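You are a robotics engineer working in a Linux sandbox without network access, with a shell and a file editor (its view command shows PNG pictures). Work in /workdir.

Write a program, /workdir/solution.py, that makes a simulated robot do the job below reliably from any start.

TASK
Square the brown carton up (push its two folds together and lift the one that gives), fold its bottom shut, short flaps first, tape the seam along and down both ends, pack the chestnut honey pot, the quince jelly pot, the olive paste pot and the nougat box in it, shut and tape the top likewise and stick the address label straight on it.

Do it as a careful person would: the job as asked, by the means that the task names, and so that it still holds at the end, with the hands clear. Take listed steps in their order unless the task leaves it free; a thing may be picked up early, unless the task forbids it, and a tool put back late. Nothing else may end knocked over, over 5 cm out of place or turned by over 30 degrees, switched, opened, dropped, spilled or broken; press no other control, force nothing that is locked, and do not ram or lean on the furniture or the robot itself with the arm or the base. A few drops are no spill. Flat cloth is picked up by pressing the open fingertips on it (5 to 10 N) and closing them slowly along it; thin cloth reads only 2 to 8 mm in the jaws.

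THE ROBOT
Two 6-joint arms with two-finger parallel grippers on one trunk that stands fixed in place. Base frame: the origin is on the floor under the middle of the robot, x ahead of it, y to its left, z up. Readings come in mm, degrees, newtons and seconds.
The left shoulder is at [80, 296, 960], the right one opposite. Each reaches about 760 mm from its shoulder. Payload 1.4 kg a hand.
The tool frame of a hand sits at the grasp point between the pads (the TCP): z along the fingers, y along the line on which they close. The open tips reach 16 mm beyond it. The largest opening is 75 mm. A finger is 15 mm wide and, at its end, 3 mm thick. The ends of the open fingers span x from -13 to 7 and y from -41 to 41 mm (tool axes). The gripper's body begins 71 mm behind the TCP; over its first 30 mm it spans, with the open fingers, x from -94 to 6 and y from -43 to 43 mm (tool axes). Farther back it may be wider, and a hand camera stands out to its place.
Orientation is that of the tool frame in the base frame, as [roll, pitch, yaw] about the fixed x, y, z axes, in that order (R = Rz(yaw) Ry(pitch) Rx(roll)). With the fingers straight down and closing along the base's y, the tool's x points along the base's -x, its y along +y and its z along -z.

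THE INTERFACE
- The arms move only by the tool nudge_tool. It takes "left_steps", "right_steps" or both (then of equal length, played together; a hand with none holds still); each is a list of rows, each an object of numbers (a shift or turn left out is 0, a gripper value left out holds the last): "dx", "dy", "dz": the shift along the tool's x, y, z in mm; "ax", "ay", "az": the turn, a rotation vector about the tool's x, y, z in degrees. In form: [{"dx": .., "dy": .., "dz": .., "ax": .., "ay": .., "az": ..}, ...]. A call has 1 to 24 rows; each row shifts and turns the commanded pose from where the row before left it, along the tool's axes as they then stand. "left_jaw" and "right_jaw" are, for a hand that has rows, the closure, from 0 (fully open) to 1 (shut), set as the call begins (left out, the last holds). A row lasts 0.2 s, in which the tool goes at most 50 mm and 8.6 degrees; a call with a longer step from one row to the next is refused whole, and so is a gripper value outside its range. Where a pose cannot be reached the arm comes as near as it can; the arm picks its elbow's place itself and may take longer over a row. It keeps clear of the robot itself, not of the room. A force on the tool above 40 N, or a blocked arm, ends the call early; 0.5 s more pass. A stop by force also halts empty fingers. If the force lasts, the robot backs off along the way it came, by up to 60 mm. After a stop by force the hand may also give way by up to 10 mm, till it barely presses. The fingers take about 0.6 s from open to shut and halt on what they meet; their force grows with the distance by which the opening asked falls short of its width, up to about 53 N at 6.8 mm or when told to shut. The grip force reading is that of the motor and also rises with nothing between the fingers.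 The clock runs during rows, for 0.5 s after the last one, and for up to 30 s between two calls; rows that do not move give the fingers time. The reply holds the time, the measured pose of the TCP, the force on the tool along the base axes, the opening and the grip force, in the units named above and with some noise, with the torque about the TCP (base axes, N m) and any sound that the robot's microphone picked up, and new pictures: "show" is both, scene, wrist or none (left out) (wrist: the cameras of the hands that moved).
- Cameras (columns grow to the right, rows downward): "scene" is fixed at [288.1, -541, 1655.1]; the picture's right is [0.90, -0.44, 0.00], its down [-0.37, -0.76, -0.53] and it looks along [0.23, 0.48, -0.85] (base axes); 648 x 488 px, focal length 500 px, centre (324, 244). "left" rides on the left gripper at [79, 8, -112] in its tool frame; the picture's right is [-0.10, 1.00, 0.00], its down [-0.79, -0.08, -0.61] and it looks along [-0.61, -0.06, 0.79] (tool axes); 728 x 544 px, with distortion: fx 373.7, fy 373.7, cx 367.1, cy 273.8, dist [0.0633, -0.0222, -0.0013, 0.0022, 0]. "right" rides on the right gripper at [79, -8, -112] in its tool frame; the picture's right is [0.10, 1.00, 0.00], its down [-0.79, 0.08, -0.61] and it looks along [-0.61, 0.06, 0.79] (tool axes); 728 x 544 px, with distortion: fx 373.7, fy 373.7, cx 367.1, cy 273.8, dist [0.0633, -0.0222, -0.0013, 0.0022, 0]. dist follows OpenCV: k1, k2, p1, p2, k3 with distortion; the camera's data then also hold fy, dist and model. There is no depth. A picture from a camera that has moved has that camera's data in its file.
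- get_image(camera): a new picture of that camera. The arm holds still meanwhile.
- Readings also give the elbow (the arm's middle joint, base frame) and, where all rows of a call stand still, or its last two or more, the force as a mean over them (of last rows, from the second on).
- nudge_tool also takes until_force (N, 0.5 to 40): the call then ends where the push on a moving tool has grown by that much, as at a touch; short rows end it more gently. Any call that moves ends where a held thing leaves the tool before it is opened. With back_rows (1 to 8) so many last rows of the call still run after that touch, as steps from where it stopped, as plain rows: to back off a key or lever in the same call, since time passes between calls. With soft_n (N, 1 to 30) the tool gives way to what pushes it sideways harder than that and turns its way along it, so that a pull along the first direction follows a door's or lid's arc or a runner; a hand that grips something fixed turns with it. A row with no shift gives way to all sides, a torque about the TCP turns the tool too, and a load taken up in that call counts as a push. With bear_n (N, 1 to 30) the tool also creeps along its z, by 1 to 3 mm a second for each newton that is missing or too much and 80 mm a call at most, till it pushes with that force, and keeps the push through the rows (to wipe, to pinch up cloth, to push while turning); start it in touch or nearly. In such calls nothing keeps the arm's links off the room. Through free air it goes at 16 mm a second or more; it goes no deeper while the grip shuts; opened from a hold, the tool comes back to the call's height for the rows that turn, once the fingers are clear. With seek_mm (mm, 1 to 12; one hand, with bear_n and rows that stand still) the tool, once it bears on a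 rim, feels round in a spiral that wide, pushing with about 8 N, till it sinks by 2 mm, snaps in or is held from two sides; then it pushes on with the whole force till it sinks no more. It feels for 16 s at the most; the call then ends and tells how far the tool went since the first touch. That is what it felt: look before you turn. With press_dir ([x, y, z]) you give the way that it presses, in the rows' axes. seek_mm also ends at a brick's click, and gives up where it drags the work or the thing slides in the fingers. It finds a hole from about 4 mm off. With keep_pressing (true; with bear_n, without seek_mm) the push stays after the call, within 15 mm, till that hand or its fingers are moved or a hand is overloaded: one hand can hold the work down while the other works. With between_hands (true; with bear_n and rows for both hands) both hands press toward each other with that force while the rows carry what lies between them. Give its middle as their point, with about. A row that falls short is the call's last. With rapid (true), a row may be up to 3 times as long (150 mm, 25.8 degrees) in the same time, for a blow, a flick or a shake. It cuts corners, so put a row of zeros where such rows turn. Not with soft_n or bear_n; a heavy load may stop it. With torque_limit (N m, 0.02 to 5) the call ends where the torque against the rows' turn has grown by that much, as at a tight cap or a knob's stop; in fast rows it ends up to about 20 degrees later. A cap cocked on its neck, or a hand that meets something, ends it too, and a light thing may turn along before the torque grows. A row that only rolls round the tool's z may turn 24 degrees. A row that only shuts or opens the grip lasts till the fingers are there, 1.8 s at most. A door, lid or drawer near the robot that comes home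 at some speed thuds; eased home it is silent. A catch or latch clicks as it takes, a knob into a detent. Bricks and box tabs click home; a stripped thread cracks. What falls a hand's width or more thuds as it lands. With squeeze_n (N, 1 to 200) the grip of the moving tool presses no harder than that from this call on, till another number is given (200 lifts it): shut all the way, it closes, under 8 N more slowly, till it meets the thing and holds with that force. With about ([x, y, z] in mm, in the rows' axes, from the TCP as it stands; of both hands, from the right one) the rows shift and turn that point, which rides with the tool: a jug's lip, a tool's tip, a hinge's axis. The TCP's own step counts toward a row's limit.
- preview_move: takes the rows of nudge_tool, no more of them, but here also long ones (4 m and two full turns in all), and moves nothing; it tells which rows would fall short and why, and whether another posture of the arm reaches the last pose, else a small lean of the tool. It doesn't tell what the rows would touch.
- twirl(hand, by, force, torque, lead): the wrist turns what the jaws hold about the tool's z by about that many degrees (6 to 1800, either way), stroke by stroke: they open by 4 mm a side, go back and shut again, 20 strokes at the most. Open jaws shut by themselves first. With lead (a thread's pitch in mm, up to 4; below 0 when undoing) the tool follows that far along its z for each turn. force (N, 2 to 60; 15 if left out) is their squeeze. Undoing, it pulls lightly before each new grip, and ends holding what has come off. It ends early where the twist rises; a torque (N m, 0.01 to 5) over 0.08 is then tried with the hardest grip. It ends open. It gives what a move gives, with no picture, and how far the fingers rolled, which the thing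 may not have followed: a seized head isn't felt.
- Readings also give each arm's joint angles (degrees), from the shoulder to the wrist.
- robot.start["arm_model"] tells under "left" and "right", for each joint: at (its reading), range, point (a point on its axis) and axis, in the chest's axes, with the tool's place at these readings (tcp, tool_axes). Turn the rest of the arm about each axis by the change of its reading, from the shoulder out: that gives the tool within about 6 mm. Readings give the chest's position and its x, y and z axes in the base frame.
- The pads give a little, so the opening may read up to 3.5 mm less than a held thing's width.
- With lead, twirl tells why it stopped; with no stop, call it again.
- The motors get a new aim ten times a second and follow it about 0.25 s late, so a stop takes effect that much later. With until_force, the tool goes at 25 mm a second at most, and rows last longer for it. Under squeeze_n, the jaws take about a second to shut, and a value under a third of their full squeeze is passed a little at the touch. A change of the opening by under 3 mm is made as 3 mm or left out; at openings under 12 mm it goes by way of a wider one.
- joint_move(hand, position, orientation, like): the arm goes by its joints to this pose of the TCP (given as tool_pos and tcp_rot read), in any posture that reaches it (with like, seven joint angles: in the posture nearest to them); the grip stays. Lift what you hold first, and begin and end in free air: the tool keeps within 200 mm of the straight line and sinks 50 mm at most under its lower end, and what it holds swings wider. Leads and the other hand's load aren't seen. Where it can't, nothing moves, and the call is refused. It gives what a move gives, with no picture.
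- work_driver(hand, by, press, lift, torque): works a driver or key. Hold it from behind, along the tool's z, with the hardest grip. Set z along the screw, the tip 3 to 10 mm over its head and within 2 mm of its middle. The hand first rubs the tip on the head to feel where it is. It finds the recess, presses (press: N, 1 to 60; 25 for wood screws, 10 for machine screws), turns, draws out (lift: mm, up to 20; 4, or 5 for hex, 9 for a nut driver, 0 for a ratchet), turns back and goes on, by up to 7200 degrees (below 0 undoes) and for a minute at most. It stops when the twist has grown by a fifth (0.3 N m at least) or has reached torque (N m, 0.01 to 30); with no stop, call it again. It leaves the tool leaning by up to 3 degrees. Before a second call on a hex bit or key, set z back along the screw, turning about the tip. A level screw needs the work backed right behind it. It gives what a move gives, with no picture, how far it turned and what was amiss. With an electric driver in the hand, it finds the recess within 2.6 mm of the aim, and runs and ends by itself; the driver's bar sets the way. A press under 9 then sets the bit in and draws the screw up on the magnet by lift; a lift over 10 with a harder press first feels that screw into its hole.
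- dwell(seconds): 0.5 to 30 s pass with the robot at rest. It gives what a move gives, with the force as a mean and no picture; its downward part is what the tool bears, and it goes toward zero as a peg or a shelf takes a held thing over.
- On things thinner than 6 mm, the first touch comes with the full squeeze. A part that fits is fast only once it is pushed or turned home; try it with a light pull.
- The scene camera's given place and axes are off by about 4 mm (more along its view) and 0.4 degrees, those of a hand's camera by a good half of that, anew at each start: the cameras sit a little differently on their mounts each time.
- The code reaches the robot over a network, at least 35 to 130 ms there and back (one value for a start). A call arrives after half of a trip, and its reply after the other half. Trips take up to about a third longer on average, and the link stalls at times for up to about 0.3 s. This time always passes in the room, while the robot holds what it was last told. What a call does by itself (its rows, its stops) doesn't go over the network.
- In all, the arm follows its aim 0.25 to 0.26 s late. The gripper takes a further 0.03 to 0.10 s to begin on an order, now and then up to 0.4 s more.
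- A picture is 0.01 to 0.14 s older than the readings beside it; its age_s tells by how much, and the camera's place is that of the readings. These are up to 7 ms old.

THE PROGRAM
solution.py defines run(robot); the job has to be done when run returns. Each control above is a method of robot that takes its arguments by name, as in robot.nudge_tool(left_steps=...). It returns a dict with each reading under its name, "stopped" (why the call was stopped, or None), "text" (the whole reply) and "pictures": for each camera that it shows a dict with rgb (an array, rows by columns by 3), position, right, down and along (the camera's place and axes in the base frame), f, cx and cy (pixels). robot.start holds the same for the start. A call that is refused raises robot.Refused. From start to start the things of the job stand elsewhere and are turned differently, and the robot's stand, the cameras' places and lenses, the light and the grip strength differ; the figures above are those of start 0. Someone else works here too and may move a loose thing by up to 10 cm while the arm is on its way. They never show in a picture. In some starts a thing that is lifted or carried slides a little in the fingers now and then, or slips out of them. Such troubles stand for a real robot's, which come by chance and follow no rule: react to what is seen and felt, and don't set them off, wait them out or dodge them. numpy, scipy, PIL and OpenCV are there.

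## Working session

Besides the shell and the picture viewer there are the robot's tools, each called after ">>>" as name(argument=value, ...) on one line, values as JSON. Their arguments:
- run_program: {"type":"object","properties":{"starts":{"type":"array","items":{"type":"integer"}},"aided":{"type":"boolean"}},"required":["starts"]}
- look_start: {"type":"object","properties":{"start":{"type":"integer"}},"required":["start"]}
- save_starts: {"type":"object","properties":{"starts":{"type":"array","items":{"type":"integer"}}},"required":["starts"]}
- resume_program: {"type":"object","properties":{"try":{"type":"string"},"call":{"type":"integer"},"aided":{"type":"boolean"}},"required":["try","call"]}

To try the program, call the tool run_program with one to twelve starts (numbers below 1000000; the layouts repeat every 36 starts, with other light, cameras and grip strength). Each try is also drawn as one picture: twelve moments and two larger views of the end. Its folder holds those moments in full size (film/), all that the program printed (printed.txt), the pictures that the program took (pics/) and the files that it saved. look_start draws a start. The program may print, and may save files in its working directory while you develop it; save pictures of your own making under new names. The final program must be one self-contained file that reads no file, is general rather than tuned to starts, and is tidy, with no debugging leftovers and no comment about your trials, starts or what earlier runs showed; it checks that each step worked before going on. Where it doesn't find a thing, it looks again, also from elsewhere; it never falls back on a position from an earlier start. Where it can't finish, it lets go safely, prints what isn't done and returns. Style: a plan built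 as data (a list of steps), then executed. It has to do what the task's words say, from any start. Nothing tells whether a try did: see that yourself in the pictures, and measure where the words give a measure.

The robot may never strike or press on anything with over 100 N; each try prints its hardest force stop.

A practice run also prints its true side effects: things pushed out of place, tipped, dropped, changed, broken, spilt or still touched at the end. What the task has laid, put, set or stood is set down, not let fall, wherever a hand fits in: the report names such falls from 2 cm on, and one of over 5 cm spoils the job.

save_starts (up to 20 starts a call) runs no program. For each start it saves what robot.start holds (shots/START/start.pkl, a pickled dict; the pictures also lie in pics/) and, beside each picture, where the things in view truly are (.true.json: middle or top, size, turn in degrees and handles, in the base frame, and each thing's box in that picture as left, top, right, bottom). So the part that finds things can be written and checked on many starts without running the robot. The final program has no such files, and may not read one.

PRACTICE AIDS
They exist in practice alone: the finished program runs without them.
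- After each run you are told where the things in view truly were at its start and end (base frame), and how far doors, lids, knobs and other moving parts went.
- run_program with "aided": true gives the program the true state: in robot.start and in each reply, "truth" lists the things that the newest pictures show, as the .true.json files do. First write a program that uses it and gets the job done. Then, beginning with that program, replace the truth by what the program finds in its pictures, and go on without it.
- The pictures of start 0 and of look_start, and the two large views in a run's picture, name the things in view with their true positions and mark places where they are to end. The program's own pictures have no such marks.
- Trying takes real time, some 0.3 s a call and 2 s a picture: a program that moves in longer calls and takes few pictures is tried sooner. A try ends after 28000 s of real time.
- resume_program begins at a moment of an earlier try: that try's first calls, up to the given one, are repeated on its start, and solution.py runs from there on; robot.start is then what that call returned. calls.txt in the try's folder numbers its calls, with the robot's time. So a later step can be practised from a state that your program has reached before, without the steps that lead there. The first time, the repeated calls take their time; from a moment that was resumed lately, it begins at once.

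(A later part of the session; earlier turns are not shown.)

```bash
cd /workdir; cat src/e_job.py src/f_square.py
```

```text
# ---------------------------------------------------------------- the job

def HOOK(*a): pass


SEAM = spin(2, 122.0) @ X
FAR = np.cross(SEAM, Z)

# The gun's roller along the seam and above it, the gun's lean, and its push ahead and down in N.
STROKE = {
    'up': [(-55, -45, -15, 0, 0), (-30, -47, -40, 0, 0), (-25, -47, -40, 0, 0), (-18, -47, -40, 0, 0),
           (-12, -47, -40, 2, 0), *[(-12, up, -40, 4, 0) for up in (-46, -33, -21, -9)], (-12, -4, -40, 1, 0)],
    'along': [(-14, 14, -35, 0, 0), (-2, 16, -15, 0, 0), (0, 12, 0, 0, 2),
              *[(along, 12, 0, 0, 6) for along in (3, 15, 30, 45, 60, 75, 90, 105)]],
    'on': [(105 + 2 * lean - lean // 60 * 5, 12, lean, 0, 6) for lean in range(10, 61, 10)],
    'down': [(224, 12, 62, 0, 2), (243, 14, 70, 0, 0), (243, -2, 70, 0, 0), (239, -3, 70, -2, 0),
             *[(239, up, 70, -4, 0) for up in (-5, -17, -31, -45)],
             *[(239, -45, lean, -3, 0) for lean in (55, 45, 35, 28)], (270, -37, 35, 0, 0)]}


BENCH, PACKING = vec(420, -120), vec(380, -55)
FIXED = ('feeder', 'label', 'leaflet', 'gun')


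def first_possible(action, choices):
    for choice in choices[:-1]:
        try:
            return action(choice)
        except NoRoom:
            pass
    return action(choices[-1])


class Job:
    def __init__(self, robot):
        self.rig = Rig(robot)
        self.carton = self.gun = self.label = None

    # ---- finding things

    def keep(self, carton):
        self.carton = carton
        self.rig.things['carton'] = carton.boxes()

    def survey(self):
        """Finds the flat carton and, from pictures of it, how far the joints are off their readings."""
        rig = self.rig
        rig.things['unknown'] = [block((170, 1000), (-800, 600), (TABLE, TABLE + 85)),
                                 block((640, 1000), (-600, 200), (TABLE, 1050))]
        for hand in HANDS:
            self.synchronise(hand)
        views = [rig.picture(hand) for hand in HANDS]
        for hand in HANDS:
            rig.park(hand)
        views.append(rig.picture('scene'))
        spot = spot_flat_carton(views)
        for y in (-150, -350, 50):
            if spot is None:
                views += filter(None, [rig.look(RIGHT if y < 0 else LEFT, vec(430, y, TABLE), X * 0.3 - Z, 420)])
                spot = spot_flat_carton(views)
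        if spot is None:
            raise Trouble('the flat carton is not to be seen')
        middle = Carton(spot).frame[:3, 3]
        for hand in HANDS:
            views += rig.tour(hand, middle, 8)
            rig.park(hand)
        spread = np.r_[ARM_SPREAD, ARM_SPREAD, SCENE_SPREAD]
        for _ in range(2):
            fit = Fit(flat_shape, spot, (30, 30, 6), views, 48, sway=rig.camera_pose, extra_spread=spread)
            for view in views:
                view.frame = rig.camera_pose(view, fit.extra)
            spot = right_way_round(fit.values, views)
            if norm(spot - fit.values) < 1:
                break
        if fit.quality < 0.5:
            raise Trouble('what was taken for the flat carton does not have its shape')
        for hand, errors in zip(HANDS, fit.extra[:-6].reshape(2, -1)):
            rig[hand].calibrate(errors)
        rig.scene_error = fit.extra[-6:]
        self.keep(Carton(spot))
        self.views, self.fit = views[2:], fit

    def synchronise(self, hand):
        """Makes the commanded pose known by asking for the pose where the hand is."""
        arm = self.rig[hand]
        angles = Rotation.from_matrix(arm.aim[:3, :3]).as_euler('xyz', degrees=True)
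        try:
            arm.note(self.rig.robot.joint_move(hand=hand, position=arm.aim[:3, 3].tolist(), orientation=angles.tolist(),
                                               like=np.insert(solve(hand, arm.aim)[0], 2, 0).tolist()))
        except self.rig.robot.Refused:
            pass

    def search(self, name, spot):
        """Looks over the table from more and more places till spot(views) finds a thing."""
        for x, y in [(x, y) for x in (150, 350) for y in (250, 0, -250, -500)] + [(None, None)]:
            found = spot(self.views)
            if found is not None:
                return found
            if x is not None:
                self.views += filter(None, [self.rig.look(LEFT if y >= 0 else RIGHT, vec(self.front + x, y, TABLE),
                                                          vec(x / 500, 0, -1), 400)])
        raise Trouble(f'the {name} is not to be seen')

    def find_the_rest(self):
        """Finds the table's edges and what else stands on it."""
        rig, views = self.rig, self.views
        self.front = -table_edge(views, -X, np.arange(-450, -90, 4.0), np.arange(-700, 300, 15.0))
        middle = vec(self.front + 170, self.carton.spot[1] + 290, TABLE + 30)
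        looks = {LEFT: [(vec(-30, 40, 0), -Z), (vec(40, -60, 0), vec(1, -.3, -1)), (vec(70, 40, 0), vec(.6, -.6, -1))],
                 RIGHT: [(vec(20, -60, 0), vec(.4, 1, -1)), (vec(280, -390, 50), vec(1, 0, -.6))]}
        self.views = views[:1]
        for hand in HANDS:
            self.views += filter(None, [rig.look(hand, middle + by, sight, 380) for by, sight in looks[hand]])
            if hand == LEFT:
                rig.park(hand)
        self.side = table_edge(views + self.views, Y, np.arange(250, 650, 4.0), self.front + np.arange(20, 600, 15.0))
        rig.things['leaflet'] = self.search('leaflet', lambda seen: spot_leaflet(seen + views[1::3], self.front))
        self.keep_label(self.search('label', spot_label))
        for name in GOODS:
            rig.things[name] = [self.search(name, lambda seen: self.spot(name, seen, middle, 330))]
        del rig.things['unknown'][1]
        self.find_gun()
        del rig.things['unknown']
        self.bench, self.packing = self.stand_near(BENCH), self.stand_near(PACKING)
        print('table', self.front, self.side, 'bench', self.bench, self.packing)

    def screens(self, *skip):
        return [box.corners() for name, boxes in self.rig.things.items() if name not in skip for box in boxes]

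    def room_around(self, outlines, wanted):
        """A cost for outlines (..., n, 3) that leave less than the wanted room to things that are to stay."""
        return sum(np.maximum(room - apart(outlines, box.corners()), 0)
                   for name, room in zip(FIXED, wanted) for box in self.rig.things[name][:3])

    def stand_near(self, wish):
        """The nearest place where the carton has room to be worked on."""
        moves, far = table_moves(np.r_[wish, 0], 120, 5)
        outline = place(pose(np.r_[wish, 0], axes(Z, SEAM)), CORNERS * (LENGTH / 2 + CARD, WIDTH / 2 + CARD, 0))
        outlines = outline + moves[:, None, :3, 3]
        overhang = np.maximum(self.front - 25 - outlines[..., 0].min(1), 0)
        return wish + moves[np.argmin(far + 3 * (self.room_around(outlines, (25, 25, 80, 25)) + overhang)), :2, 3]

    def measure(self, views, guess, shear, flaps):
        """Fits the carton to pictures; shear and flaps tell how far its angles may be off the guess."""
        def carton(values):
            return guess.changed(spot=values[:3], opened=values[3], flaps=values[4:].reshape(2, 4))
        spread = np.r_[12, 12, 4, shear, np.broadcast_to(flaps, (2, 4)).ravel()]
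        fit = Fit(lambda values: {'card': carton(values).parts()}, np.r_[guess.spot, guess.opened, guess.flaps.ravel()],
                  spread, views, 16, {'card': self.screens('carton', 'leaflet')})
        return fit.quality * (fit.matched > 30), carton(fit.values), fit

    def find_carton(self, hands, shear=1.0, flaps=1.5, reach=110.0):
        """Looks at the carton, from more places if need be, and keeps where it is found."""
        rig, views = self.rig, [self.rig.picture('scene')]
        for attempt in range(4):
            middle = self.carton.frame[:3, 3]
            for hand in hands:
                sight = unit((middle - shoulder_axis(hand)) * (1, 1, 0)) @ spin(2, (0, 45, -45, 0)[attempt])
                views += filter(None, [rig.look(hand, middle, 0.7 * sight - Z, 400 + 40 * attempt, firm=0.5)])
            moves, far = table_moves(middle, reach, 10, range(-20, 21, 5))
            found = []
            for opened in self.carton.opened + np.array([-1, 0, 1] if shear > 4 else [0]) * shear:
                guess = self.carton.changed(opened=opened)
                score = match(views, [('card', guess.rim(), 1)], moves) - far / 4000
                found.append(self.measure(views, guess.moved(moves[score.argmax()]), shear, flaps))
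            quality, carton, self.fit = max(found, key=lambda one: one[0])
            self.views = views
            if quality > 0.7:
                return self.keep(carton)
        raise Trouble('the carton is not to be seen as it should be')

    # ---- hands at work

    def pick(self, hand, states, offers, width=0.0, skip=(), other=None):
        """The best of the ways on offer, while the carton goes through its states."""
        work = in_turn([state.boxes() for state in states])
        self.k = self.rig.choose(hand, *offers, ('carton', *skip), width, work, other=other)
        way = offers[0][self.k]
        print(hand, self.rig.chosen, way[1, :3, 3], way[1, :3, 2] * 100, way[-1, :3, 2] * 100)
        return way

    def follow(self, ways, widths, outcome):
        """Takes hands to the beginnings of their ways and along them together."""
        rig = self.rig
        for hand, way in ways.items():
            rig.travel(hand, way[0], jaws={hand: widths[hand]}, margin=15)
        rig.settle({hand: way[0] for hand, way in ways.items()})
        rig.move({hand: way[1:] for hand, way in ways.items()}, step=7, twist=4)
        rig.settle({hand: way[-1] for hand, way in ways.items()})
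        self.keep(outcome)

    def grasp(self, hand, before, frame, width, squeeze):
        """Takes the open fingers to a frame from one before it, and shuts them."""
        rig = self.rig
        rig.travel(hand, before, jaws={hand: width}, margin=15)
        rig.settle({hand: before})
        rig.move({hand: frame}, step=10)
        rig.settle({hand: frame})
        rig.grip(hand, 0, hold=6, squeeze_n=squeeze)
        return rig[hand].width

    def let_go(self, hand, width=20.0, back=55.0):
        self.rig.grip(hand, width, hold=4)
        self.rig.move({hand: self.rig[hand].goal @ pose(-back * Z)})

    def press(self, hand, frames, force):
        """Leads the fingertips through frames and presses them down at the last."""
        self.rig.guide(hand, TIP)
        for frame in frames:
            self.rig.glide({hand: frame})
        self.rig.glide({hand: frames[-1]}, {hand: -force * Z})

    def lift_off(self, hand, height=45.0):
        rig, frame = self.rig, self.rig[hand].led
        rig.glide({hand: frame})
        rig.glide({hand: shifted(frame, height * Z)}, step=9)

    def leaning(self, count, spread=0.8):
        """Rotations of a hand that points more or less down, and how far each leans."""
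        random = self.rig.random
        pointing = unit(random.normal(0, 1, (count, 3)) * (1, 1, 0) * random.uniform(0, spread, (count, 1)) - Z)
        return axes(pointing, random.normal(0, 1, (count, 3))), np.degrees(np.arccos(-pointing[:, 2]))

    # ---- squaring up

    def low_ways(self, carton, heading, tilts, swings, points, count=1500):
        """Ways for the lower edge of shut fingertips, which point along a heading and down; and their cost."""
        random, frame = self.rig.random, flat_pose(*carton.spot)
        tilt, swing, flip = random.uniform(*tilts, count), random.uniform(*swings, count), random.choice([-1, 1], count)
        rotation = axes(spin(2, swing) @ heading * sin(tilt)[:, None] - np.outer(cos(tilt), Z), y=np.outer(flip, heading))
        edge = vec(-1, 0, 15) - np.outer(3 * flip, Y)
        return (np.stack([by_tip(point, rotation, edge) for point in place(frame, points)], 1),
                np.abs(tilt - 41) + 20 * np.abs(swing) / np.abs(swings).max())

    def pin_way(self, carton, skip=()):
        """How the left fingertips get between the layers and onto the lower one."""
        rig = self.rig
        ways, cost = self.low_ways(carton, carton.ahead, (25, 50), (-25, 25), [(-143, -36, 40), (-143, -36, 6.5), (-120, -36, 6.5)])
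        sweep = block((-118, 130), (-270, 180), (50, 170), flat_pose(*carton.spot))
        return ways[rig.choose(LEFT, ways, cost, ['carton', 'other', *skip], 0, [sweep])]

    def push_way(self, carton, pin, skip=()):
        """How the right fingertips get behind the right fold and take it up."""
        points = [(-100, -285, 40), (-100, -285, 3), (-100, -267, 3), (-100, -190, 140), (-100, -70, 150)]
        ways, cost = self.low_ways(carton, carton.left, (15, 50), (-50, 35), points)
        return ways[self.rig.choose(RIGHT, ways, cost, ['carton', *skip], 0, [], other=self.rig[LEFT].reach(pin[-1])[0])]

    def slides(self):
        """The flat carton at moments on ways to where it has room to be squared up, the best way first."""
        carton, random, count = self.carton, self.rig.random, 3000
        middle, frame = carton.frame[:3, 3] * (1, 1, 0), flat_pose(*carton.spot)
        wish = vec(max(450, self.front + 130), -165, 0)
        shifts = wish - middle + random.normal(0, (25, 55, 0), (count, 3))
        turns = wrap(random.normal(-19, 6, count) - carton.spot[2])
        shifts[0], turns[0] = 0, 0
        shares, lead = np.linspace(0, 1, 7), random.choice([0.3, 1, 3], (count, 1))
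        moves = pose(middle + shifts[:, None] * np.minimum(shares * np.maximum(lead, 1), 1)[..., None],
                     spin(2, turns[:, None] * np.minimum(shares / np.minimum(lead, 1), 1))) @ pose(-middle)

        def corners(x, y, some):
            return block(x, y, (0, 0), frame).corners()[::2] @ np.swapaxes(some[..., :3, :3], -1, -2) + some[..., None, :3, 3]
        tight = self.room_around(corners((-131, 131), (-274, 114), moves), (12, 0, 12, 12))
        ends = corners((-131, 131), (-300, 150), moves[:, -1])
        pin, push = np.transpose(moves[:, -1] @ frame @ np.transpose([(-143, -36, 0, 1), (-100, -285, 0, 1)]))[:, 0]
        pinch = carton.changed(opened=65).flap(BOTTOM, LEFT_END).frame @ pose(20 * Z, spin(1, 58) @ DOWN @ spin(2, 180))
        wrist = self.rig[RIGHT].reach(moves[:, -1] @ pinch)[1]
        cost = (0.15 * norm(middle + shifts - wish) + 25 * (turns != 0) + 5 * np.maximum(14 - wrist, 0)
                + 10 * (tight - tight[:, :1]).max(1) + self.room_around(ends, (0, 0, 15, 15))
                + 2 * np.maximum(max(315, self.front) - pin, 0) + 2 * np.maximum(275 - push, 0))
        self.cost = np.sort(cost)[0]
        return [[carton.moved(move) for move in moves[k]] for k in np.argsort(cost)[:200]]

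    def plan_squaring(self):
        def tried(path):
            self.push_way(path[-1], self.pin_way(path[-1], GOODS), GOODS)
            self.upending(path[-1].changed(opened=65), ['other', *GOODS])
            return path
        return first_possible(tried, self.slides())

    def slide(self, path):
        """Both hands' fingertips draw the flat carton over the table."""
        rig, ways, other, count = self.rig, {}, None, 2000
        for hand, span in ((LEFT, (-45, 90)), (RIGHT, (-255, -160))):
            rotation, lean = self.leaning(count)
            spots = rig.random.uniform((-40, span[0], 11), (40, span[1], 11), (count, 3))
            way = np.stack([touching(place(flat_pose(*state.spot), spots), Z, rotation) for state in path[:1] + path], 1)
            way[:, 0] = shifted(way[:, 0], 45 * Z)
            ways[hand] = self.pick(hand, path[:1] + path, (way, lean), 0, ['other'] * (other is None), other)
            other = rig[hand].reach(ways[hand])[0]
        for hand, way in ways.items():
            rig.travel(hand, way[0], jaws={hand: 0}, margin=15)
            rig.guide(hand, TIP)
        for k, force in [(1, 0), *((k, 7) for k in range(1, len(path) + 1)), (-1, 0)]:
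            rig.glide({hand: way[k] for hand, way in ways.items()}, dict.fromkeys(HANDS, -force * Z), step=8)
        rig.glide({hand: shifted(way[-1], 50 * Z) for hand, way in ways.items()}, step=12)
        self.keep(path[-1])

    def find_flat_carton(self, hand):
        """Looks at the flat carton anew. Tells how far it lay from where it was thought to be."""
        rig, was = self.rig, self.carton
        views = [rig.picture('scene')]
        for sight in (-Z, vec(.5, 0, -1), vec(0, .5 * SIDE[hand], -1)):
            views += filter(None, [rig.look(hand, place(was.frame, (-60 * SIDE[hand], 0, -40)), sight, 320)])
            for guess in (was.spot, spot_flat_carton(views)):
                if guess is not None:
                    if cos(guess[2] - was.spot[2]) < 0:
                        guess = half_turned(guess)
                    self.fit = Fit(flat_shape, guess, (15, 15, 5), views, 24, {'card': self.screens('carton', 'leaflet')})
                    if self.fit.quality > 0.6 and self.fit.matched > 40:
                        self.keep(Carton(self.fit.values))
                        return norm(self.carton.rim() - was.rim()).max()
        raise Trouble('the flat carton is not to be seen')

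    def lay_out(self):
        """Takes the goods out of the way and draws the flat carton to where both hands can work on it."""
        for _ in range(4):
            path = self.plan_squaring()
            stays = norm(path[-1].spot - path[0].spot) < 1
            print('slide', path[0].spot, path[-1].spot, round(self.cost))
            self.make_room([state.rim() for state in path]
                           + [block((-200, 131), (-300, 140), (0, 0), flat_pose(*path[-1].spot)).corners()])
            if self.find_flat_carton(LEFT) < 15:
                if stays:
                    return
                error = flat_pose(*self.carton.spot) @ inverse(flat_pose(*path[0].spot))
                self.rig.park(RIGHT)
                self.slide([state.moved(error) for state in path])
                if self.find_flat_carton(LEFT) < 20:
                    return

    def square_up(self):
        """The left hand holds the lower layer fast while the right one pushes the folds together and lifts its own."""
        rig = self.rig
        self.lay_out()
        rig.park(RIGHT)
        pin = self.pin_way(self.carton)
        rig.travel(LEFT, pin[0], jaws={LEFT: 0}, margin=15)
        rig.move({LEFT: pin[1]})
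        rig.settle({LEFT: pin[1]}, 1)
        rig.shift(LEFT, 23 * self.carton.ahead, step=6)
        rig.shift(LEFT, -14 * Z, step=3)
        self.keep(self.carton.moved(pose(8 * self.carton.ahead)))
        self.find_flat_carton(RIGHT)
        HOOK(self, 'pinned')
        push, left = self.push_way(self.carton, pin), self.carton.left
        rig.travel(RIGHT, push[0], jaws={RIGHT: 0}, margin=15)
        rig.move({RIGHT: push[1]})
        rig.settle({RIGHT: push[1]}, 1)
        rig.shift(RIGHT, 8 * left)
        touched = rig.touch({RIGHT: left}, 30)
        at_fold = rig[RIGHT].goal

        def arc(angle, press):
            return shifted(at_fold, left * (WIDTH * (1 - cos(angle)) + press) + Z * (WIDTH * sin(angle) - min(angle, 90) / 10))
        rig.move({RIGHT: [arc(angle, 12 * max(cos(angle), 0)) for angle in (0, 5, 10, 20, 35, 55, 75, 90, 108)]}, step=6)
        HOOK(self, 'raised', touched)
        rig.robot.dwell(seconds=4)
        rig.move({RIGHT: [arc(90, -5), arc(70, -15), arc(55, -35), shifted(arc(55, -60), 70 * Z)]}, step=10)
        rig.move({LEFT: [pin[2], pin[1], shifted(pin[0], -30 * self.carton.ahead)]}, step=8)
        self.keep(self.carton.changed(opened=62))
        rig.park(LEFT)
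        self.find_carton([RIGHT], shear=14, flaps=3)

    def upending(self, carton, skip=()):
        """How the right hand takes the tube by a bottom flap and stands it on its top flaps; and how it then stands."""
        def tried(angle):
            goal = Carton((0, 0, yaw_of(-FAR) + angle), 76, 90)
            goal = goal.moved(pose(np.r_[self.bench - goal.frame[:2, 3], 0]))
            states = [carton, carton, carton.changed(lift=60), goal.changed(lift=40), goal]
            return self.pick(RIGHT, states, self.pinches(states, BOTTOM, LEFT_END), 16, skip), goal
        return first_possible(tried, (6, 15, 25))

    def stand_on_head(self):
        rig, carton = self.rig, self.carton
        way, standing = self.upending(carton)
        self.pinch(RIGHT, way)
        rig.move({RIGHT: way[2]}, step=10)
        rig[RIGHT].load = carton.balls(way[1])
        del rig.things['carton']
        rig.travel(RIGHT, way[3], step=22, twist=6, margin=15)
        rig.move({RIGHT: way[4]}, step=6)
        rig[RIGHT].load = np.zeros((0, 4))
        self.keep(standing)
        self.let_go(RIGHT, 30)
        self.find_carton([RIGHT], shear=8, flaps=3)
```

```bash
cd /workdir; cat src/g_flaps.py src/h_goods.py
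```

```text
    # ---- the flaps

    def sides(self):
        """The walls at the seam's left and right end, the far one and the near one."""
        return [self.carton.wall_toward(way) for way in (SEAM, -SEAM, FAR, -FAR)]

    def folding(self, end, *stages, start=None):
        """The carton at moments on its way through stages of flap angles; the first moment comes twice."""
        states = [start or self.carton] * 2
        for goals in stages:
            start = states[-1].flaps[end]
            count = int(max(abs(goal - start[wall]) for wall, goal in goals.items()) / 14) + 1
            states += [states[-1].folded(end, {wall: start[wall] + k / count * (goal - start[wall])
                                               for wall, goal in goals.items()}) for k in range(1, count + 1)]
        return states

    def pinches(self, states, end, wall, corner=None, count=4000):
        """Ways for a hand to pinch a flap and go with it, beginning clear of it; and their cost.

        It is taken at its free edge, or at the corner that lies toward a direction.
        """
        random, flaps = self.rig.random, [state.flap(end, wall) for state in states]
        along, slant = random.uniform(-1, 1, count) * (flaps[0].half[0] - 20), random.uniform(-62, 62, count)
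        depth, cost = np.full(count, 20.0), 0.1 * np.abs(slant)
        if corner is not None:
            sign, depth = np.sign(flaps[0].frame[:3, 0] @ corner), random.uniform(16, 30, count)
            along, slant = sign * (flaps[0].half[0] - random.uniform(14, 24, count)), sign * (65 + slant / 3)
        rotation = spin(1, slant) @ DOWN @ spin(2, random.choice([0, 180], count))
        grips = pose(np.outer(along, X) + np.outer(FLAP / 2 - depth, Z), rotation)
        ways = np.array([flap.frame for flap in flaps]) @ grips[:, None]
        ways[:, 0] = ways[:, 0] @ pose(-52 * Z)
        return ways, cost

    def pinch(self, hand, way):
        if not 1.2 < self.grasp(hand, way[0], way[1], 32, 30) < 6:
            raise Trouble('the flap is not in the fingers')

    def pushes(self, states, end, wall, outs, sideways, toward, width=0.0, count=4000):
        """Ways for a fingertip to follow a flap, beginning clear of it; and their cost.

        The tip slips from outs[0] to outs[1] from the hinge, at a place in the range sideways, counted from
        the flap's middle toward a direction. Of open fingers, the outer one pushes and both end level.
        """
        random, outward = self.rig.random, states[0].outward(wall)
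        side = np.cross(Z, outward) * np.sign(np.cross(Z, outward) @ toward)
        angles = np.array([state.flaps[end, wall] for state in states])
        share = (angles - angles[0]) / (angles[-1] - angles[0])
        points, normals = map(np.array, zip(*[state.on_flap(end, wall, out) for state, out
                                              in zip(states, outs[0] + share * (outs[1] - outs[0]))]))
        points[0] += 12 * normals[0] + 30 * Z
        points[1] += 6 * normals[1]
        points = points + random.uniform(*sideways, (count, 1, 1)) * side
        first = random.uniform(-15, 55, count)
        last = np.zeros(count) if width else random.uniform(-25, 55, count)
        lean = (first[:, None] + np.outer(last - first, share))[..., None]
        slant = random.uniform(-50, 50, (count, 1, 1)) + random.uniform(-25, 25, (count, 1, 1)) * (1 - share[:, None])
        pointing = -(outward * sin(lean) + Z * cos(lean)) * cos(slant) + side * sin(slant)
        if width:
            flip = random.choice([-1, 1], (count, 1, 1))
            rotation = axes(pointing, y=outward * flip)
            points = points - rotation[..., 1] * flip * (width / 2 + TIP_HALF[1])
        else:
            rotation = axes(pointing, random.normal(0, 1, (count, 1, 3)) * (1, 1, 0))
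        return touching(points, normals, rotation), 0.2 * np.abs(first - 25) + 0.1 * np.abs(slant[:, -1, 0])

    def bend(self, states, end, walls, corner=None):
        """Each hand pinches the flap of its wall and takes it through the carton's states; they keep hold."""
        rig, ways, other = self.rig, {}, None
        for hand, wall in walls.items():
            skip = ['other'] * (other is None and len(walls) > 1)
            ways[hand] = self.pick(hand, states, self.pinches(states, end, wall, corner), 16, skip, other)
            other = rig[hand].reach(ways[hand])[0]
        for hand, way in ways.items():
            self.pinch(hand, way)
        rig.move({hand: way[2:-1] for hand, way in ways.items()}, step=7, twist=3.5, hold=15)
        rig.settle({hand: way[-2] for hand, way in ways.items()})
        rig.move({hand: way[-1] for hand, way in ways.items()}, step=7, twist=3.5)
        self.keep(states[-1])

    def lean_flap(self, end, wall, middle):
        """The right hand leans a short flap in and keeps hold; it pulls the carton square and to a place meanwhile."""
        carton = self.carton
        square = carton.opened_to(135 - carton.opened / 2, (wall + 2) % 4)
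        states = [carton, carton, square] + [square.folded(end, {wall: angle})
                                             for angle in np.linspace(carton.flaps[end, wall], 48, 6)[1:]]
        there = states[-1].changed(opened=90)
        there = there if middle is None else there.placed(middle, self.sides()[0], SEAM)
        self.bend(states + [there, there.folded(end, {wall: 27})], end, {RIGHT: wall})

    def span_flaps(self, end, carton, skip=()):
        """How the right hand's open fingers push the right short flap down and come to rest on both."""
        rig, (_, right, far, _) = self.rig, self.sides()
        states = self.folding(end, {right: 96}, start=carton)
        rig.things['sweep'] = [carton.folded(end, {far: angle}).flap(end, far) for angle in (20, 40, 60, 80)]
        way = self.pick(RIGHT, states, self.pushes(states, end, right, (71, 72), (15, 55), -FAR, 75), 75, skip)
        del rig.things['sweep']
        return states, way

    def shut(self, end, middle=None):
        """Folds both short flaps down and leans the long ones over them."""
        rig, (left, right, far, near) = self.rig, self.sides()
        self.lean_flap(end, left, middle)
        self.let_go(RIGHT)
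        self.find_carton([RIGHT], shear=4, flaps=3)
        self.lean_flap(end, right, middle)
        self.find_carton([LEFT], shear=3, flaps=3, reach=30)
        HOOK(self, 'locked')
        states = self.folding(end, {left: 100})
        later = rig.joints(RIGHT, self.span_flaps(end, states[-1], ['other'])[1])
        rig.things['later'] = [Balls(*rig[RIGHT].balls(later[[0, 2, 4, -1]], 75))]
        way = self.pick(LEFT, states, self.pushes(states, end, left, (68, 58), (-55, 55), FAR))
        del rig.things['later']
        self.follow({LEFT: way}, {LEFT: 0}, states[-1])
        self.let_go(RIGHT)
        self.find_carton([RIGHT], shear=2, flaps=4, reach=30)
        HOOK(self, 'shortL')
        states, way = self.span_flaps(end, self.carton)
        self.follow({RIGHT: way}, {RIGHT: 75}, states[-1])
        rig.move({LEFT: rig[LEFT].goal @ pose(-40 * Z)})
        self.keep(self.carton.folded(end, {left: 95}))
        HOOK(self, 'shorts')
        self.lean_long_flap(end, far)
        rig.move({RIGHT: rig[RIGHT].goal @ pose(-40 * Z)})
        self.keep(self.carton.folded(end, {left: 86, right: 86}))
        rig.park(RIGHT)
        self.let_go(LEFT)
        self.find_carton([LEFT], shear=2, flaps=4)
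        HOOK(self, 'far')
        self.lean_long_flap(end, near)
        self.let_go(LEFT)
        self.find_carton([LEFT], shear=2, flaps=4)
        HOOK(self, 'long')

    def lean_long_flap(self, end, wall):
        """The left hand takes a long flap by its corner, bends it as far as there is room and keeps hold."""
        def bend(angle):
            states = self.folding(end, {wall: angle}) + [self.carton.folded(end, {wall: 0.6 * angle})]
            self.bend(states, end, {LEFT: wall}, SEAM)
        first_possible(bend, (70, 63, 57, 52))

    def crease(self, end):
        """Presses both leaning long flaps right down, from opposite sides, so that they spring back less."""
        rig, (far, near) = self.rig, self.sides()[2:]
        states = self.folding(end, {far: 89, near: 89})
        top = pose(self.carton.frame[:3, 3] + HINGE[FRONT] * Z, axes(Z, SEAM))
        rig.grip(LEFT, 0)
        rig.things['right side'] = [block((-300, -30), (-200, 200), (100, 400), top)]
        left = self.pick(LEFT, states, self.pushes(states, end, far, (68, 60), (0, 15), SEAM), skip=['other'])
        del rig.things['right side']
        right = self.pick(RIGHT, states, self.pushes(states, end, near, (68, 60), (-15, 0), SEAM),
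                          other=rig[LEFT].reach(left)[0])
        self.follow({LEFT: left, RIGHT: right}, {LEFT: 0, RIGHT: 0}, self.carton.folded(end, {far: 48, near: 48}))
        rig.robot.dwell(seconds=8)
        rig.move({LEFT: left[-2::-1], RIGHT: right[-2::-1]}, step=14)
        rig.park(LEFT)
        self.find_carton([RIGHT], shear=1, flaps=4, reach=30)

    def shut_bottom(self):
        self.shut(BOTTOM, self.bench)
        self.crease(BOTTOM)

    def shut_top(self):
        self.swing_short_flaps(18, -2, self.bench)
        self.shut(TOP, self.bench)
        self.crease(TOP)

    # ---- turning over

    def clasps(self, path, wall, spot, count=3000):
        """Ways for shut fingertips to press on a spot of an end wall and go with the carton; and their cost.

        The hand may turn less than the carton, which then swings on the fingertips by its own weight.
        """
        random, carton = self.rig.random, path[0]
        normal = carton.frame[:3, :3].T @ carton.outward(wall)
        around, slant, lag = random.uniform((0, 25, 0), (360, 66, 0.7), (count, 1, 3)).T[..., None].swapaxes(1, 2)
        rotation = axes((Y * cos(around) + Z * sin(around)) * sin(slant) - normal * cos(slant),
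                        random.normal(0, 1, (count, 1, 3)))
        rotation = spin(0, lag[..., 0] * [carton.tipped - state.tipped for state in path]) @ rotation
        grips = touching(normal * (LENGTH / 2 + CARD) + np.r_[0, spot], normal, rotation)
        grips[:, [0, -1]] = shifted(grips[:, [0, -1]], 22 * normal)
        self.lag = lag.ravel()
        return np.array([state.frame for state in path]) @ grips, (0.3 * np.abs(slant - 45) + 40 * lag).ravel()

    def tip_over(self, goal, spot, leftward):
        """Takes the carton between both hands' fingertips and sets it down a quarter turn on, as the goal shows it."""
        rig, start = self.rig, self.carton
        change = np.r_[goal.spot[:2] - start.spot[:2], wrap(goal.spot[2] - start.spot[2])]
        path = [start] * 2 + [start.changed(spot=start.spot + change * k, lift=14,
                                            tipped=start.tipped + k * (goal.tipped - start.tipped))
                              for k in np.linspace(0, 1, 7)] + [goal] * 2
        walls = {LEFT: start.wall_toward(leftward), RIGHT: start.wall_toward(-leftward)}
        ways = {hand: self.pick(hand, path, self.clasps(path, wall, spot), 0, ['other']) for hand, wall in walls.items()}
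        for hand, way in ways.items():
            rig.travel(hand, way[0], jaws={hand: 0}, margin=15)
            rig.guide(hand, TIP)
        for k, force in [(0, 0), (1, 0), (1, 3), *((k, 12) for k in range(1, len(path) - 1)), (-2, 0), (-1, 0)]:
            off = rig.glide({hand: way[k] for hand, way in ways.items()},
                            {hand: -force * path[k].outward(wall) for hand, wall in walls.items()})
            HOOK(self, k, off)
        self.keep(goal)

    def turn_upright(self):
        self.make_room([])
        left = self.sides()[0]
        for tipped, middle, spot in ((0, self.bench, (60, 22)), (-90, self.packing, (-10, 32))):
            self.tip_over(self.carton.changed(tipped=tipped).placed(middle, left, SEAM), spot, SEAM)
            self.find_carton([RIGHT], shear=0.3, flaps=3)

    def swing_short_flaps(self, angle, rest, middle):
        """Both hands bend the short top flaps to an angle, from which they spring back, and draw the carton to a place."""
        left, right = self.sides()[:2]
        states = self.folding(TOP, {left: angle, right: angle}) + [self.carton.folded(TOP, {left: rest, right: rest})]
        self.bend(states + [states[-1].placed(middle, left, SEAM)] * 2, TOP, {LEFT: left, RIGHT: right})
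        for hand in HANDS:
            self.let_go(hand)
        self.rig.park(LEFT)
        self.find_carton([RIGHT], shear=0.3, flaps=5)

    def open_out(self):
        self.swing_short_flaps(-52, -28, self.packing)
        self.rig.park(RIGHT)

    # ---- the goods

    def spot(self, name, views, about, reach):
        return spot_good(name, views, about, reach, self.screens(name, 'leaflet', 'unknown'))

    def make_room(self, outlines):
        """Sets aside the goods that stand in these outlines or where the carton is to be worked on."""
        rig, count = self.rig, 4000
        outlines = outlines + [block((-130, 135), (-100, 140), (0, 0), pose(np.r_[middle, 0], axes(Z, SEAM))).corners()
                               for middle in (self.bench, self.packing)]

        def room(points):
            return np.min([apart(points, outline) for outline in outlines], 0)

        def set_aside(name):
            spots = rig.random.uniform((max(self.front + 50, 250), 50, 0), (600, self.side - 45, 0), (count, 1, 3))
            others = np.min([apart(spots, corners) for corners in self.screens(name, 'carton', 'gun')], 0)
            cost = (np.maximum(110 - room(spots), 0) ** 2 / 40 + np.maximum(75 - others, 0) ** 2 / 15
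                    + 0.1 * np.abs(norm((spots[:, 0] - shoulder_axis(LEFT))[:, :2]) - 370))
            targets = pose(spots[:, 0], spin(2, rig.random.uniform(0, 360, count))) @ good_at(name, 0, 0).frame
            self.carry(LEFT, name, targets, cost, [95 * Z, 30 * Z, 5 * Z, -1 * Z])
            print('aside', name, rig.things[name][0].frame[:2, 3])
        for _ in range(8):
            names = [name for name in GOODS if room(rig.things[name][0].corners()) < 18]
            if not names:
                return
            first_possible(set_aside, names)

    def carry(self, hand, name, targets, cost, descent):
        """Takes a good and stands it at one of the targets, coming down through the given offsets."""
        rig, (body,), count = self.rig, self.rig.things[name], len(targets)
        width, tilt = 2 * body.half[1], rig.random.uniform(-45, 45, count)
        grips = pose((body.half[2] - 14) * Z, DOWN @ spin(1, tilt))
        turns = rig.random.choice([0, 180], count) if name == NOUGAT else rig.random.uniform(0, 360, count)
        starts = body.frame @ pose(rotation=spin(2, turns)) @ grips
        lean = np.minimum(-28 - tilt, 0)
        ends = [shifted(targets @ grips, by) @ pose(rotation=spin(1, lean * ramp(by[2], 70, 190))) for by in descent]
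        ways = np.stack([shifted(starts, 70 * Z), starts] + ends, 1)
        k = rig.choose(hand, ways, cost + 0.1 * np.abs(tilt), [name], width + 6)
        way = ways[k]
        print(name, rig.chosen, tilt[k], way[1, :3, 2] * 100, way[-1, :3, 2] * 100)
        print(self.grasp(hand, way[0], way[1], width + 20, 10 if name == NOUGAT else 25))
        rig.move({hand: way[0]}, step=12)
        HOOK(self, 'lifted')
        del rig.things[name]
        rig[hand].load = type(body)(inverse(grips[k]), 2 * body.half).balls(16)
        rig.travel(hand, way[2], step=28, twist=7, margin=18)
        rig.guide(hand, 0 * Z)
        for frame in way[2:]:
            off = rig.glide({hand: frame}, step=12)
        HOOK(self, 'down', off)
        rig[hand].load, rig.things[name] = np.zeros((0, 4)), [type(body)(targets[k], 2 * body.half)]
        rig.grip(hand, width + 9, hold=4)
        rig.glide({hand: way[-3:1:-1]}, step=16)

    def pack(self, name):
        random, carton, count = self.rig.random, self.carton, 4000
        along = carton.outward(self.sides()[0])
        across, (u, v) = np.cross(along, Z), SLOTS[name]
        spot, slide = carton.frame[:3, 3] + u * along + v * across, along * 16 * (name != NOUGAT)
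        yaws = yaw_of(-along) + random.uniform(-1, 1, count) * (6 if name == NOUGAT else 16)
        descent = [(25 - u) * along - v * across + 195 * Z, slide + 100 * Z, slide + 50 * Z, slide + 6 * Z, 0 * Z]
        self.carry(LEFT, name, good_at(name, *spot[:2], 0, TABLE + 6).frame @ pose(rotation=spin(2, yaws)), 0, descent)
```

```bash
cd /workdir; cat src/i_tape.py src/j_label.py src/k_run.py dev/runner.py dev/sim.py
```

```text
    # ---- the tape

    def find_gun(self):
        rig, views = self.rig, [self.rig.picture('scene')]
        for y in (-520, -400, -640, -250):
            gun = spot_gun(views) if self.gun is None else self.gun
            target = vec(450, y, TABLE) if gun is None else place(gun, (-140, 45, 0))
            views += filter(None, [rig.look(RIGHT, target, vec(0.3, (y + 520) / 400, -1), 330)])
            self.gun = spot_gun(views)
            if self.gun is not None and len(views) > 1:
                rig.things['gun'], self.views = gun_boxes(self.gun), views
                return
        raise Trouble('the tape gun is not to be seen')

    def take_gun(self):
        """Takes the gun with the hand's camera toward the roller; turns it first if the wrist can't get round."""
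        rig, hold = self.rig, gun_grasp(15)
        for _ in range(3):
            self.find_gun()
            turns = np.arange(0.0, 91, 5)
            pivot = place(self.gun, (-215, 32, 0))
            room = np.array([rig[RIGHT].reach(turned(self.gun, a * Z, pivot) @ hold)[1] for a in turns])
            if room[0] > 8:
                break
            frame = self.gun @ gun_grasp(0, 0, -215)
            self.grasp(RIGHT, frame @ pose(-50 * Z), frame, 55, 30)
            angle = turns[np.argmax(room > 16)]
            rig.move({RIGHT: turned(frame, angle * Z, pivot)}, twist=4)
            self.gun = turned(self.gun, angle * Z, pivot)
            rig.things['gun'] = gun_boxes(self.gun)
            self.let_go(RIGHT, 55, 70)
        if not 17 < self.grasp(RIGHT, self.gun @ hold @ pose(-50 * Z), self.gun @ hold, 55, 200) < 26:
            raise Trouble('the gun\'s handle is not in the fingers')
        self.gun_in_hand = inverse(hold)
        del rig.things['gun']
        rig.shift(RIGHT, 60 * Z, step=10)
        rig[RIGHT].load = gun_balls(self.gun_in_hand)

    def seam(self):
        """The frame at the seam's right end: x along the seam, z up."""
        along = self.carton.outward(self.sides()[0])
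        return pose(self.carton.frame[:3, 3], axes(Z, along)) @ pose((-LENGTH / 2 - CARD, 0, HINGE[FRONT] + CARD / 2))

    def hold_shut(self, end):
        """The left hand's open fingers press both long flaps down, near the seam's left end."""
        rig, carton, seam, count = self.rig, self.carton, self.seam(), 600
        slant, flip = rig.random.uniform(10, 55, (count, 1, 1)), rig.random.choice([-1, 1], (count, 1, 1))
        rotation = axes(-Z * cos(slant) - seam[:3, 0] * sin(slant), y=seam[:3, 1] * flip)
        ways = touching(place(seam, [(199, 0, height) for height in (85, 40, 0)]), Z, rotation)
        shut = carton.changed(flaps=np.where(np.arange(2)[:, None] == end, 90, carton.flaps))
        way = self.pick(LEFT, [carton, shut, shut], (ways, np.abs(slant.ravel() - 35)), 60)
        rig.travel(LEFT, way[0], jaws={LEFT: 75}, margin=15)
        rig.guide(LEFT, TIP)
        rig.glide({LEFT: way[0]})
        rig.glide({LEFT: way[1]}, step=7)
        rig.glide({LEFT: way[2]}, {LEFT: -6 * Z}, jaws={LEFT: 44}, squeeze_n=30)
        rig.glide({LEFT: way[2]}, {LEFT: -15 * Z})
        self.keep(shut)

    def tape(self, end):
        """Rolls the tape up the right end, along the seam and down the left end, and cuts it there."""
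        rig, seam, count = self.rig, self.seam(), 3000

        def gun(along, up, lean, *_):
            return gun_at(place(seam, (along, 0, up)), seam[:3, 0], float(lean)) @ inverse(self.gun_in_hand)

        def roll(rows):
            for row in rows:
                off = rig.glide({RIGHT: gun(*row)}, {RIGHT: row[3] * seam[:3, 0] - row[4] * Z})
                HOOK(self, row, off)
        self.hold_shut(end)
        HOOK(self, 'held')
        rig.travel(RIGHT, gun(*STROKE['up'][0]), step=25, twist=6)
        rig.guide(RIGHT, self.gun_in_hand[:3, 3])
        rig.heard.clear()
        roll(STROKE['up'] + STROKE['along'])
        self.lift_off(LEFT)
        rig.park(LEFT)
        roll(STROKE['on'])
        sight = unit(rig.random.normal(0, 1, (count, 3)) * rig.random.uniform(0, 0.6, (count, 1)) - Z)
        spots = place(seam, rig.random.uniform((110, -70, 0), (190, -45, 0), (count, 3)))
        rotation = axes(sight, rig.random.normal(0, 1, (count, 3)))
        ways = np.stack([touching(spots + height * Z, Z, rotation) for height in (40, 0, 0, 0)], 1)
        passing = rig.joints(RIGHT, np.array([gun(*STROKE['down'][k]) for k in (0, 1, 7, -1)]))
        way = ways[rig.choose(LEFT, ways, 30 * (1 + sight[:, 2]), ['carton'], 0, self.carton.boxes(), 25, passing)]
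        rig.travel(LEFT, way[0], jaws={LEFT: 0}, margin=15)
        self.press(LEFT, way[:2], 14)
        roll(STROKE['down'])
        self.lift_off(LEFT)
        rig.park(LEFT)
        rig.shift(RIGHT, 90 * Z)
        print(rig.heard.count('rip'), rig.heard.count('snap'))

    def put_gun(self):
        rig, frame = self.rig, self.gun @ inverse(self.gun_in_hand)
        rig.travel(RIGHT, shifted(frame, 50 * Z), step=25, twist=6)
        rig.guide(RIGHT, self.gun_in_hand[:3, 3])
        for height in (25, 8, -2):
            rig.glide({RIGHT: shifted(frame, height * Z)})
        rig[RIGHT].load = np.zeros((0, 4))
        rig.things['gun'] = gun_boxes(self.gun)
        rig.move({RIGHT: frame}, jaws={RIGHT: 55}, hold=3)
        rig.move({RIGHT: frame @ pose(-70 * Z)})

    def seal(self, end):
        self.take_gun()
        HOOK(self, 'gun')
        self.tape(end)
        self.put_gun()
        self.find_carton([RIGHT], shear=0.3, flaps=2)

    # ---- the label

    def keep_label(self, frame):
        self.label = frame
        self.rig.things.update(feeder=[box.moved(frame) for box in FEEDER], label=[LABEL.moved(frame)])

    def stick_label(self):
        """The left hand draws the label off its feeder and lays it on a top flap; the right one presses it on."""
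        rig, random, count = self.rig, self.rig.random, 4000
        rig.park(RIGHT)
        self.views = [view for sight in (vec(.5, 0, -1), vec(1, -.3, -.6))
                      if (view := rig.look(LEFT, place(self.label, 40 * X), self.label[:3, :3] @ sight, 250))]
        self.keep_label(self.search('label', spot_label))
        dip, swing, flip = random.uniform(0, 15, count), random.uniform(-45, 45, count), random.choice([-1, 1], count)
        grips = by_tip(15 * X, spin(2, swing) @ spin(1, dip) @ axes(np.tile(X, (count, 1)), y=np.outer(flip, Z)))
        sides = random.choice([-1, 1], count)
        goals = self.seam() @ pose(171 * X + np.outer(33 * sides, Y), spin(2, 180))
        laying = [pose((x, 0, height), spin(1, 36)) @ pose(-15 * X)
                  for x, height in ((50, 105), (50, 75), (36, 60), (27, 45), (22, 30), (20, 17))]
        drawing = [pose((x, 0, height)) for x, height in ((-40, 0), (0, 0), (-25, 8), (-45, 70))]
        ways = np.stack([self.label @ move @ grips for move in drawing] + [goals @ move @ grips for move in laying], 1)
        del rig.things['label']
        k = rig.choose(LEFT, ways, dip + 0.3 * np.abs(swing), ['feeder', 'carton'], 14, self.carton.boxes() + rig.things['feeder'])
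        way, goal = ways[k], goals[k]
        print('label', rig.chosen, dip[k], swing[k], sides[k])
        self.grasp(LEFT, way[0], way[1], 24, 30)
        rig.move({LEFT: way[2:4]}, step=5)
        rig[LEFT].load = block((40, 115), (-38, 38), (-40, 0), inverse(grips[k])).balls(20)
        rig.travel(LEFT, way[4], step=25, twist=6)
        rig[LEFT].load = np.zeros((0, 4))
        rig.guide(LEFT, TIP)
        for frame in way[4:]:
            rig.glide({LEFT: frame})
        rotation, lean = self.leaning(count)
        dabs = np.stack([touching(place(goal, (x, 0, 0)), Z, rotation) for x in (62, 96, 19)], 1)
        later = rig.joints(LEFT, np.array([way[-1], shifted(way[-1], -50 * goal[:3, 0]), rig[LEFT].forward(HOME)]))
        dabs = dabs[rig.choose(RIGHT, dabs, lean, ['carton'], 0, self.carton.boxes(), other=later)]
        rig.travel(RIGHT, shifted(dabs[0], 40 * Z), jaws={RIGHT: 0}, margin=15)
        self.press(RIGHT, [shifted(dabs[0], 20 * Z), dabs[0]], 9)
        rig.grip(LEFT, 10, hold=5)
        rig.glide({LEFT: shifted(way[-1], -50 * goal[:3, 0])}, step=4)
        rig.park(LEFT)
        for dab in dabs[1:]:
            self.lift_off(RIGHT, 20)
            self.press(RIGHT, [shifted(dab, 20 * Z), dab], 9)
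        self.lift_off(RIGHT)

    def clear_hands(self):
        for hand in HANDS:
            self.rig.park(hand)


PLAN = [
    ('find the flat carton', Job.survey),
    ('find the other things', Job.find_the_rest),
    ('square the carton up', Job.square_up),
    ('stand it on its head', Job.stand_on_head),
    ('fold its bottom shut', Job.shut_bottom),
    ('tape its bottom', Job.seal, BOTTOM),
    ('turn it upright', Job.turn_upright),
    ('open its top out', Job.open_out),
    *[(f'pack the {name}', Job.pack, name) for name in GOODS],
    ('fold its top shut', Job.shut_top),
    ('tape its top', Job.seal, TOP),
    ('stick the label on', Job.stick_label),
    ('take the hands clear', Job.clear_hands),
]
from dv import *
import contextlib
def brief(job,tag,cams=('scene',)):
    rb=job.rig.robot; T={}
    for c in cams: job.rig.picture(c); T.update(rb.fresh)
    o=f'   [{tag}] #{rb.n}'
    for n,t in sorted(T.items(),key=lambda k:(k[0].split()[-2:],k[0])):
        c=[int(v) for v in t.get('centre',[])]
        if n=='brown carton': o+=f" C{c} y{t['yaw']:.0f} t{t['tilt']}"
        elif 'flap' in n or n.endswith('left wall'): o+=' '+''.join(w[0] for w in n.split()[2:]).replace('bf','B').replace('tf','T')+f"{t['now']:.0f}"
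        elif c and 'carton' not in n:
            key=(c,round(t.get('yaw',0)),t.get('tilt',0)); was=SEEN.get(n); SEEN[n]=key
            if was is not None and (norm(np.subtract(c,was[0]))>3 or abs(key[2]-was[2])>3): o+=f" !{n[:12]}{c} y{key[1]} t{key[2]}"
    print(o.replace(', ',','))
SEEN={}
def hook(job,tag,*a):
    if isinstance(tag,str):
        if job.rig.robot.truth: brief(job,tag)
        if tag in('pinned','raised','held'):
            for h in HANDS: rep(job,h,'      ')
_fc=Job.find_carton
def fc(job,*a,**k):
    try: return _fc(job,*a,**k)
    except Trouble: sheet(job,job.views,'lost.png'); raise
    finally: cs(job,f'   #{job.rig.robot.n}')
Job.find_carton=fc
def go(robot,resume=None,until=None,plan=None):
    main.HOOK=hook; t=time.time(); plan=plan or PLAN; msg='done'
    with open('log.txt','w',buffering=1) as f, contextlib.redirect_stdout(f):
        if resume: job=restore(robot,resume[0],str(resume[1])); first=resume[1]+1; job.views=[]
        else: job=begin(robot); first=0
        for n,tr in job.rig.robot.truth.items():
            if 'centre' in tr: SEEN[n]=([int(v) for v in tr['centre']],round(tr.get('yaw',0)),tr.get('tilt',0))
        for k,(name,step,*a) in list(enumerate(plan))[first:until]:
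            print(f'>> {k} {name} {time.time()-t:.0f}s')
            try: job.attempt(step,*a) if hasattr(job,'attempt') else step(job,*a)
            except Exception as e:
                msg=f'{k} {name}: {e!r} @'+'/'.join(f'{x.name}' for x in traceback.extract_tb(e.__traceback__)[1:]); print(msg)
                if not isinstance(e,Trouble): traceback.print_exc(file=f)
                brief(job,'fail',('scene',LEFT,RIGHT)); break
            if k and job.rig.robot.truth: brief(job,'end')
            save(job,str(k))
    print(msg,f'{time.time()-t:.0f}s cpu{time.process_time():.0f}')
    return job
"""whole plan on an ideal robot with known layouts: planning failures"""
import sys,io,contextlib,multiprocessing as mp
from dv import *
import dv
WORLDS=pickle.load(open('/workdir/dev/worlds.pkl','rb'))
class Blank:
    pass
class Fake:
    Refused=KeyError
    def __init__(s,start): s.start=start; s.n=0; s.rows=0; s.pics=0
    def reply(s):
        r={'stopped':None,'text':s.__dict__.pop('text',''),'t':0}; s.n+=1
        for h in HANDS:
            r[h+'_tool_pos']=s.T[h][:3,3].tolist(); r[h+'_tcp_rot']=Rotation.from_matrix(s.T[h][:3,:3]).as_euler('xyz',degrees=True).tolist(); r[h+'_width']=s.w[h]; r[h+'_wrist_force']=[0,0,0]; r[h+'_gripper_force']=0
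        return r
    def nudge_tool(s,**k):
        s.rows+=max(len(k.get(h+'_steps',[])) for h in HANDS)
        for h in HANDS:
            for r in k.get(h+'_steps',[]):
                d=vec(r['dx'],r['dy'],r['dz']); a=vec(r['ax'],r['ay'],r['az']); assert norm(d)<=50 and norm(a)<=8.6,r
                s.T[h]=s.T[h]@pose(d,turn(a))
            if h+'_jaw' in k:
                s.w[h]=75*(1-k[h+'_jaw'])
                if k[h+'_jaw']==1 and 'squeeze_n' in k:
                    p=s.job.rig[h].goal[:3,3][None]; d={n:min(b.distance(p)[0] for b in bs) for n,bs in s.job.rig.things.items() if bs}; n=min(d,key=d.get)
                    s.w[h]=0.2 if d[n]>8 else {'gun':21.8,'carton':2.9,NOUGAT:38.7,HONEY:51,OLIVE:51,QUINCE:51}.get(n,.2)
        return s.reply()
    def dwell(s,**k): return s.reply()
class F2:
    def __init__(s,shape,guess,*a,**k): s.values=np.array(guess,float); s.quality=1; s.matched=100; s.doubt=s.values*0
def patch(fake):
    dv.Fit=main.Fit=F2; main.GIVE*=0; main.STICK*=0
    main.Rig.touch=lambda s,ways,far,**k:(s.move({h:shifted(s[h].goal,w*far/4) for h,w in ways.items()}),list(ways))[1]
    main.match=lambda views,marks,frames:np.ones(len(frames))
    def pic(s,c): fake.pics+=1; return Blank()
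    main.Rig.picture=pic
    main.spot_gun=lambda *a:fake.job.gun if fake.job.gun is not None else fake.world['gun']
    main.spot_label=lambda *a:fake.world['label']; main.spot_leaflet=lambda *a:fake.world['leaflet']
    main.spot_good=lambda n,*a:fake.job.rig.things[n][0] if n in fake.job.rig.things else good_at(n,*fake.world['goods'][n])
    main.spot_flat_carton=lambda v:fake.job.carton.spot
    main.table_edge=lambda v,o,*a:-fake.world['front'] if o[0] else fake.world['side']
    if os.path.exists('/workdir/dev/simx.py'): exec(open('/workdir/dev/simx.py').read(),dict(globals(),fake=fake))
def make(s):
    fake=Fake(pickle.load(open(f'/workdir/shots/{s%36}/start.pkl','rb'))); fake.world=WORLDS[s%36]; patch(fake); job=fake.job=Job(fake); rig=job.rig; rig.random=np.random.default_rng(s)
    fake.T={h:rig[h].aim for h in HANDS}; fake.w={h:75 for h in HANDS}
    rig.things['unknown']=[block((170,1000),(-800,600),(TABLE,TABLE+85)),block((640,1000),(-600,200),(TABLE,1050))]
    for h in HANDS: rig[h].calibrate(rig.random.normal(0,1,17)*ARM_SPREAD*.7); rig.park(h)
    job.keep(Carton(fake.world['spot'])); job.views=[Blank()]; return job
def one(s,plan=None,verbose=False):
    out=io.StringIO(); t=time.time(); msg='ok'
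    with contextlib.redirect_stdout(sys.stdout if verbose else out):
        job=make(s); marks=[]
        for name,f,*a in (plan or PLAN[1:]):
            print('>>',name,job.rig.robot.n,round(time.time()-t,1))
            try: f(job,*a)
            except Trouble as e:
                msg=f'{name}: {e} @'+'/'.join(x.name for x in traceback.extract_tb(e.__traceback__)[1:-1]); break
    open(f'/tmp/sim_{s}.txt','w').write(out.getvalue()); rb=job.rig.robot
    return f"{s} {msg} [{rb.n}c {rb.rows}r {rb.pics}p {time.time()-t:.0f}s aside{out.getvalue().count('aside')} b{job.bench.astype(int)} p{job.packing.astype(int)}]"
if __name__=='__main__':
    S=[int(a) for a in sys.argv[1:]] or range(36)
    if len(S)==1: print(one(S[0],verbose=True))
    else:
        with mp.Pool(2) as p:
            for r in p.imap(one,S): print(r,flush=True)
```

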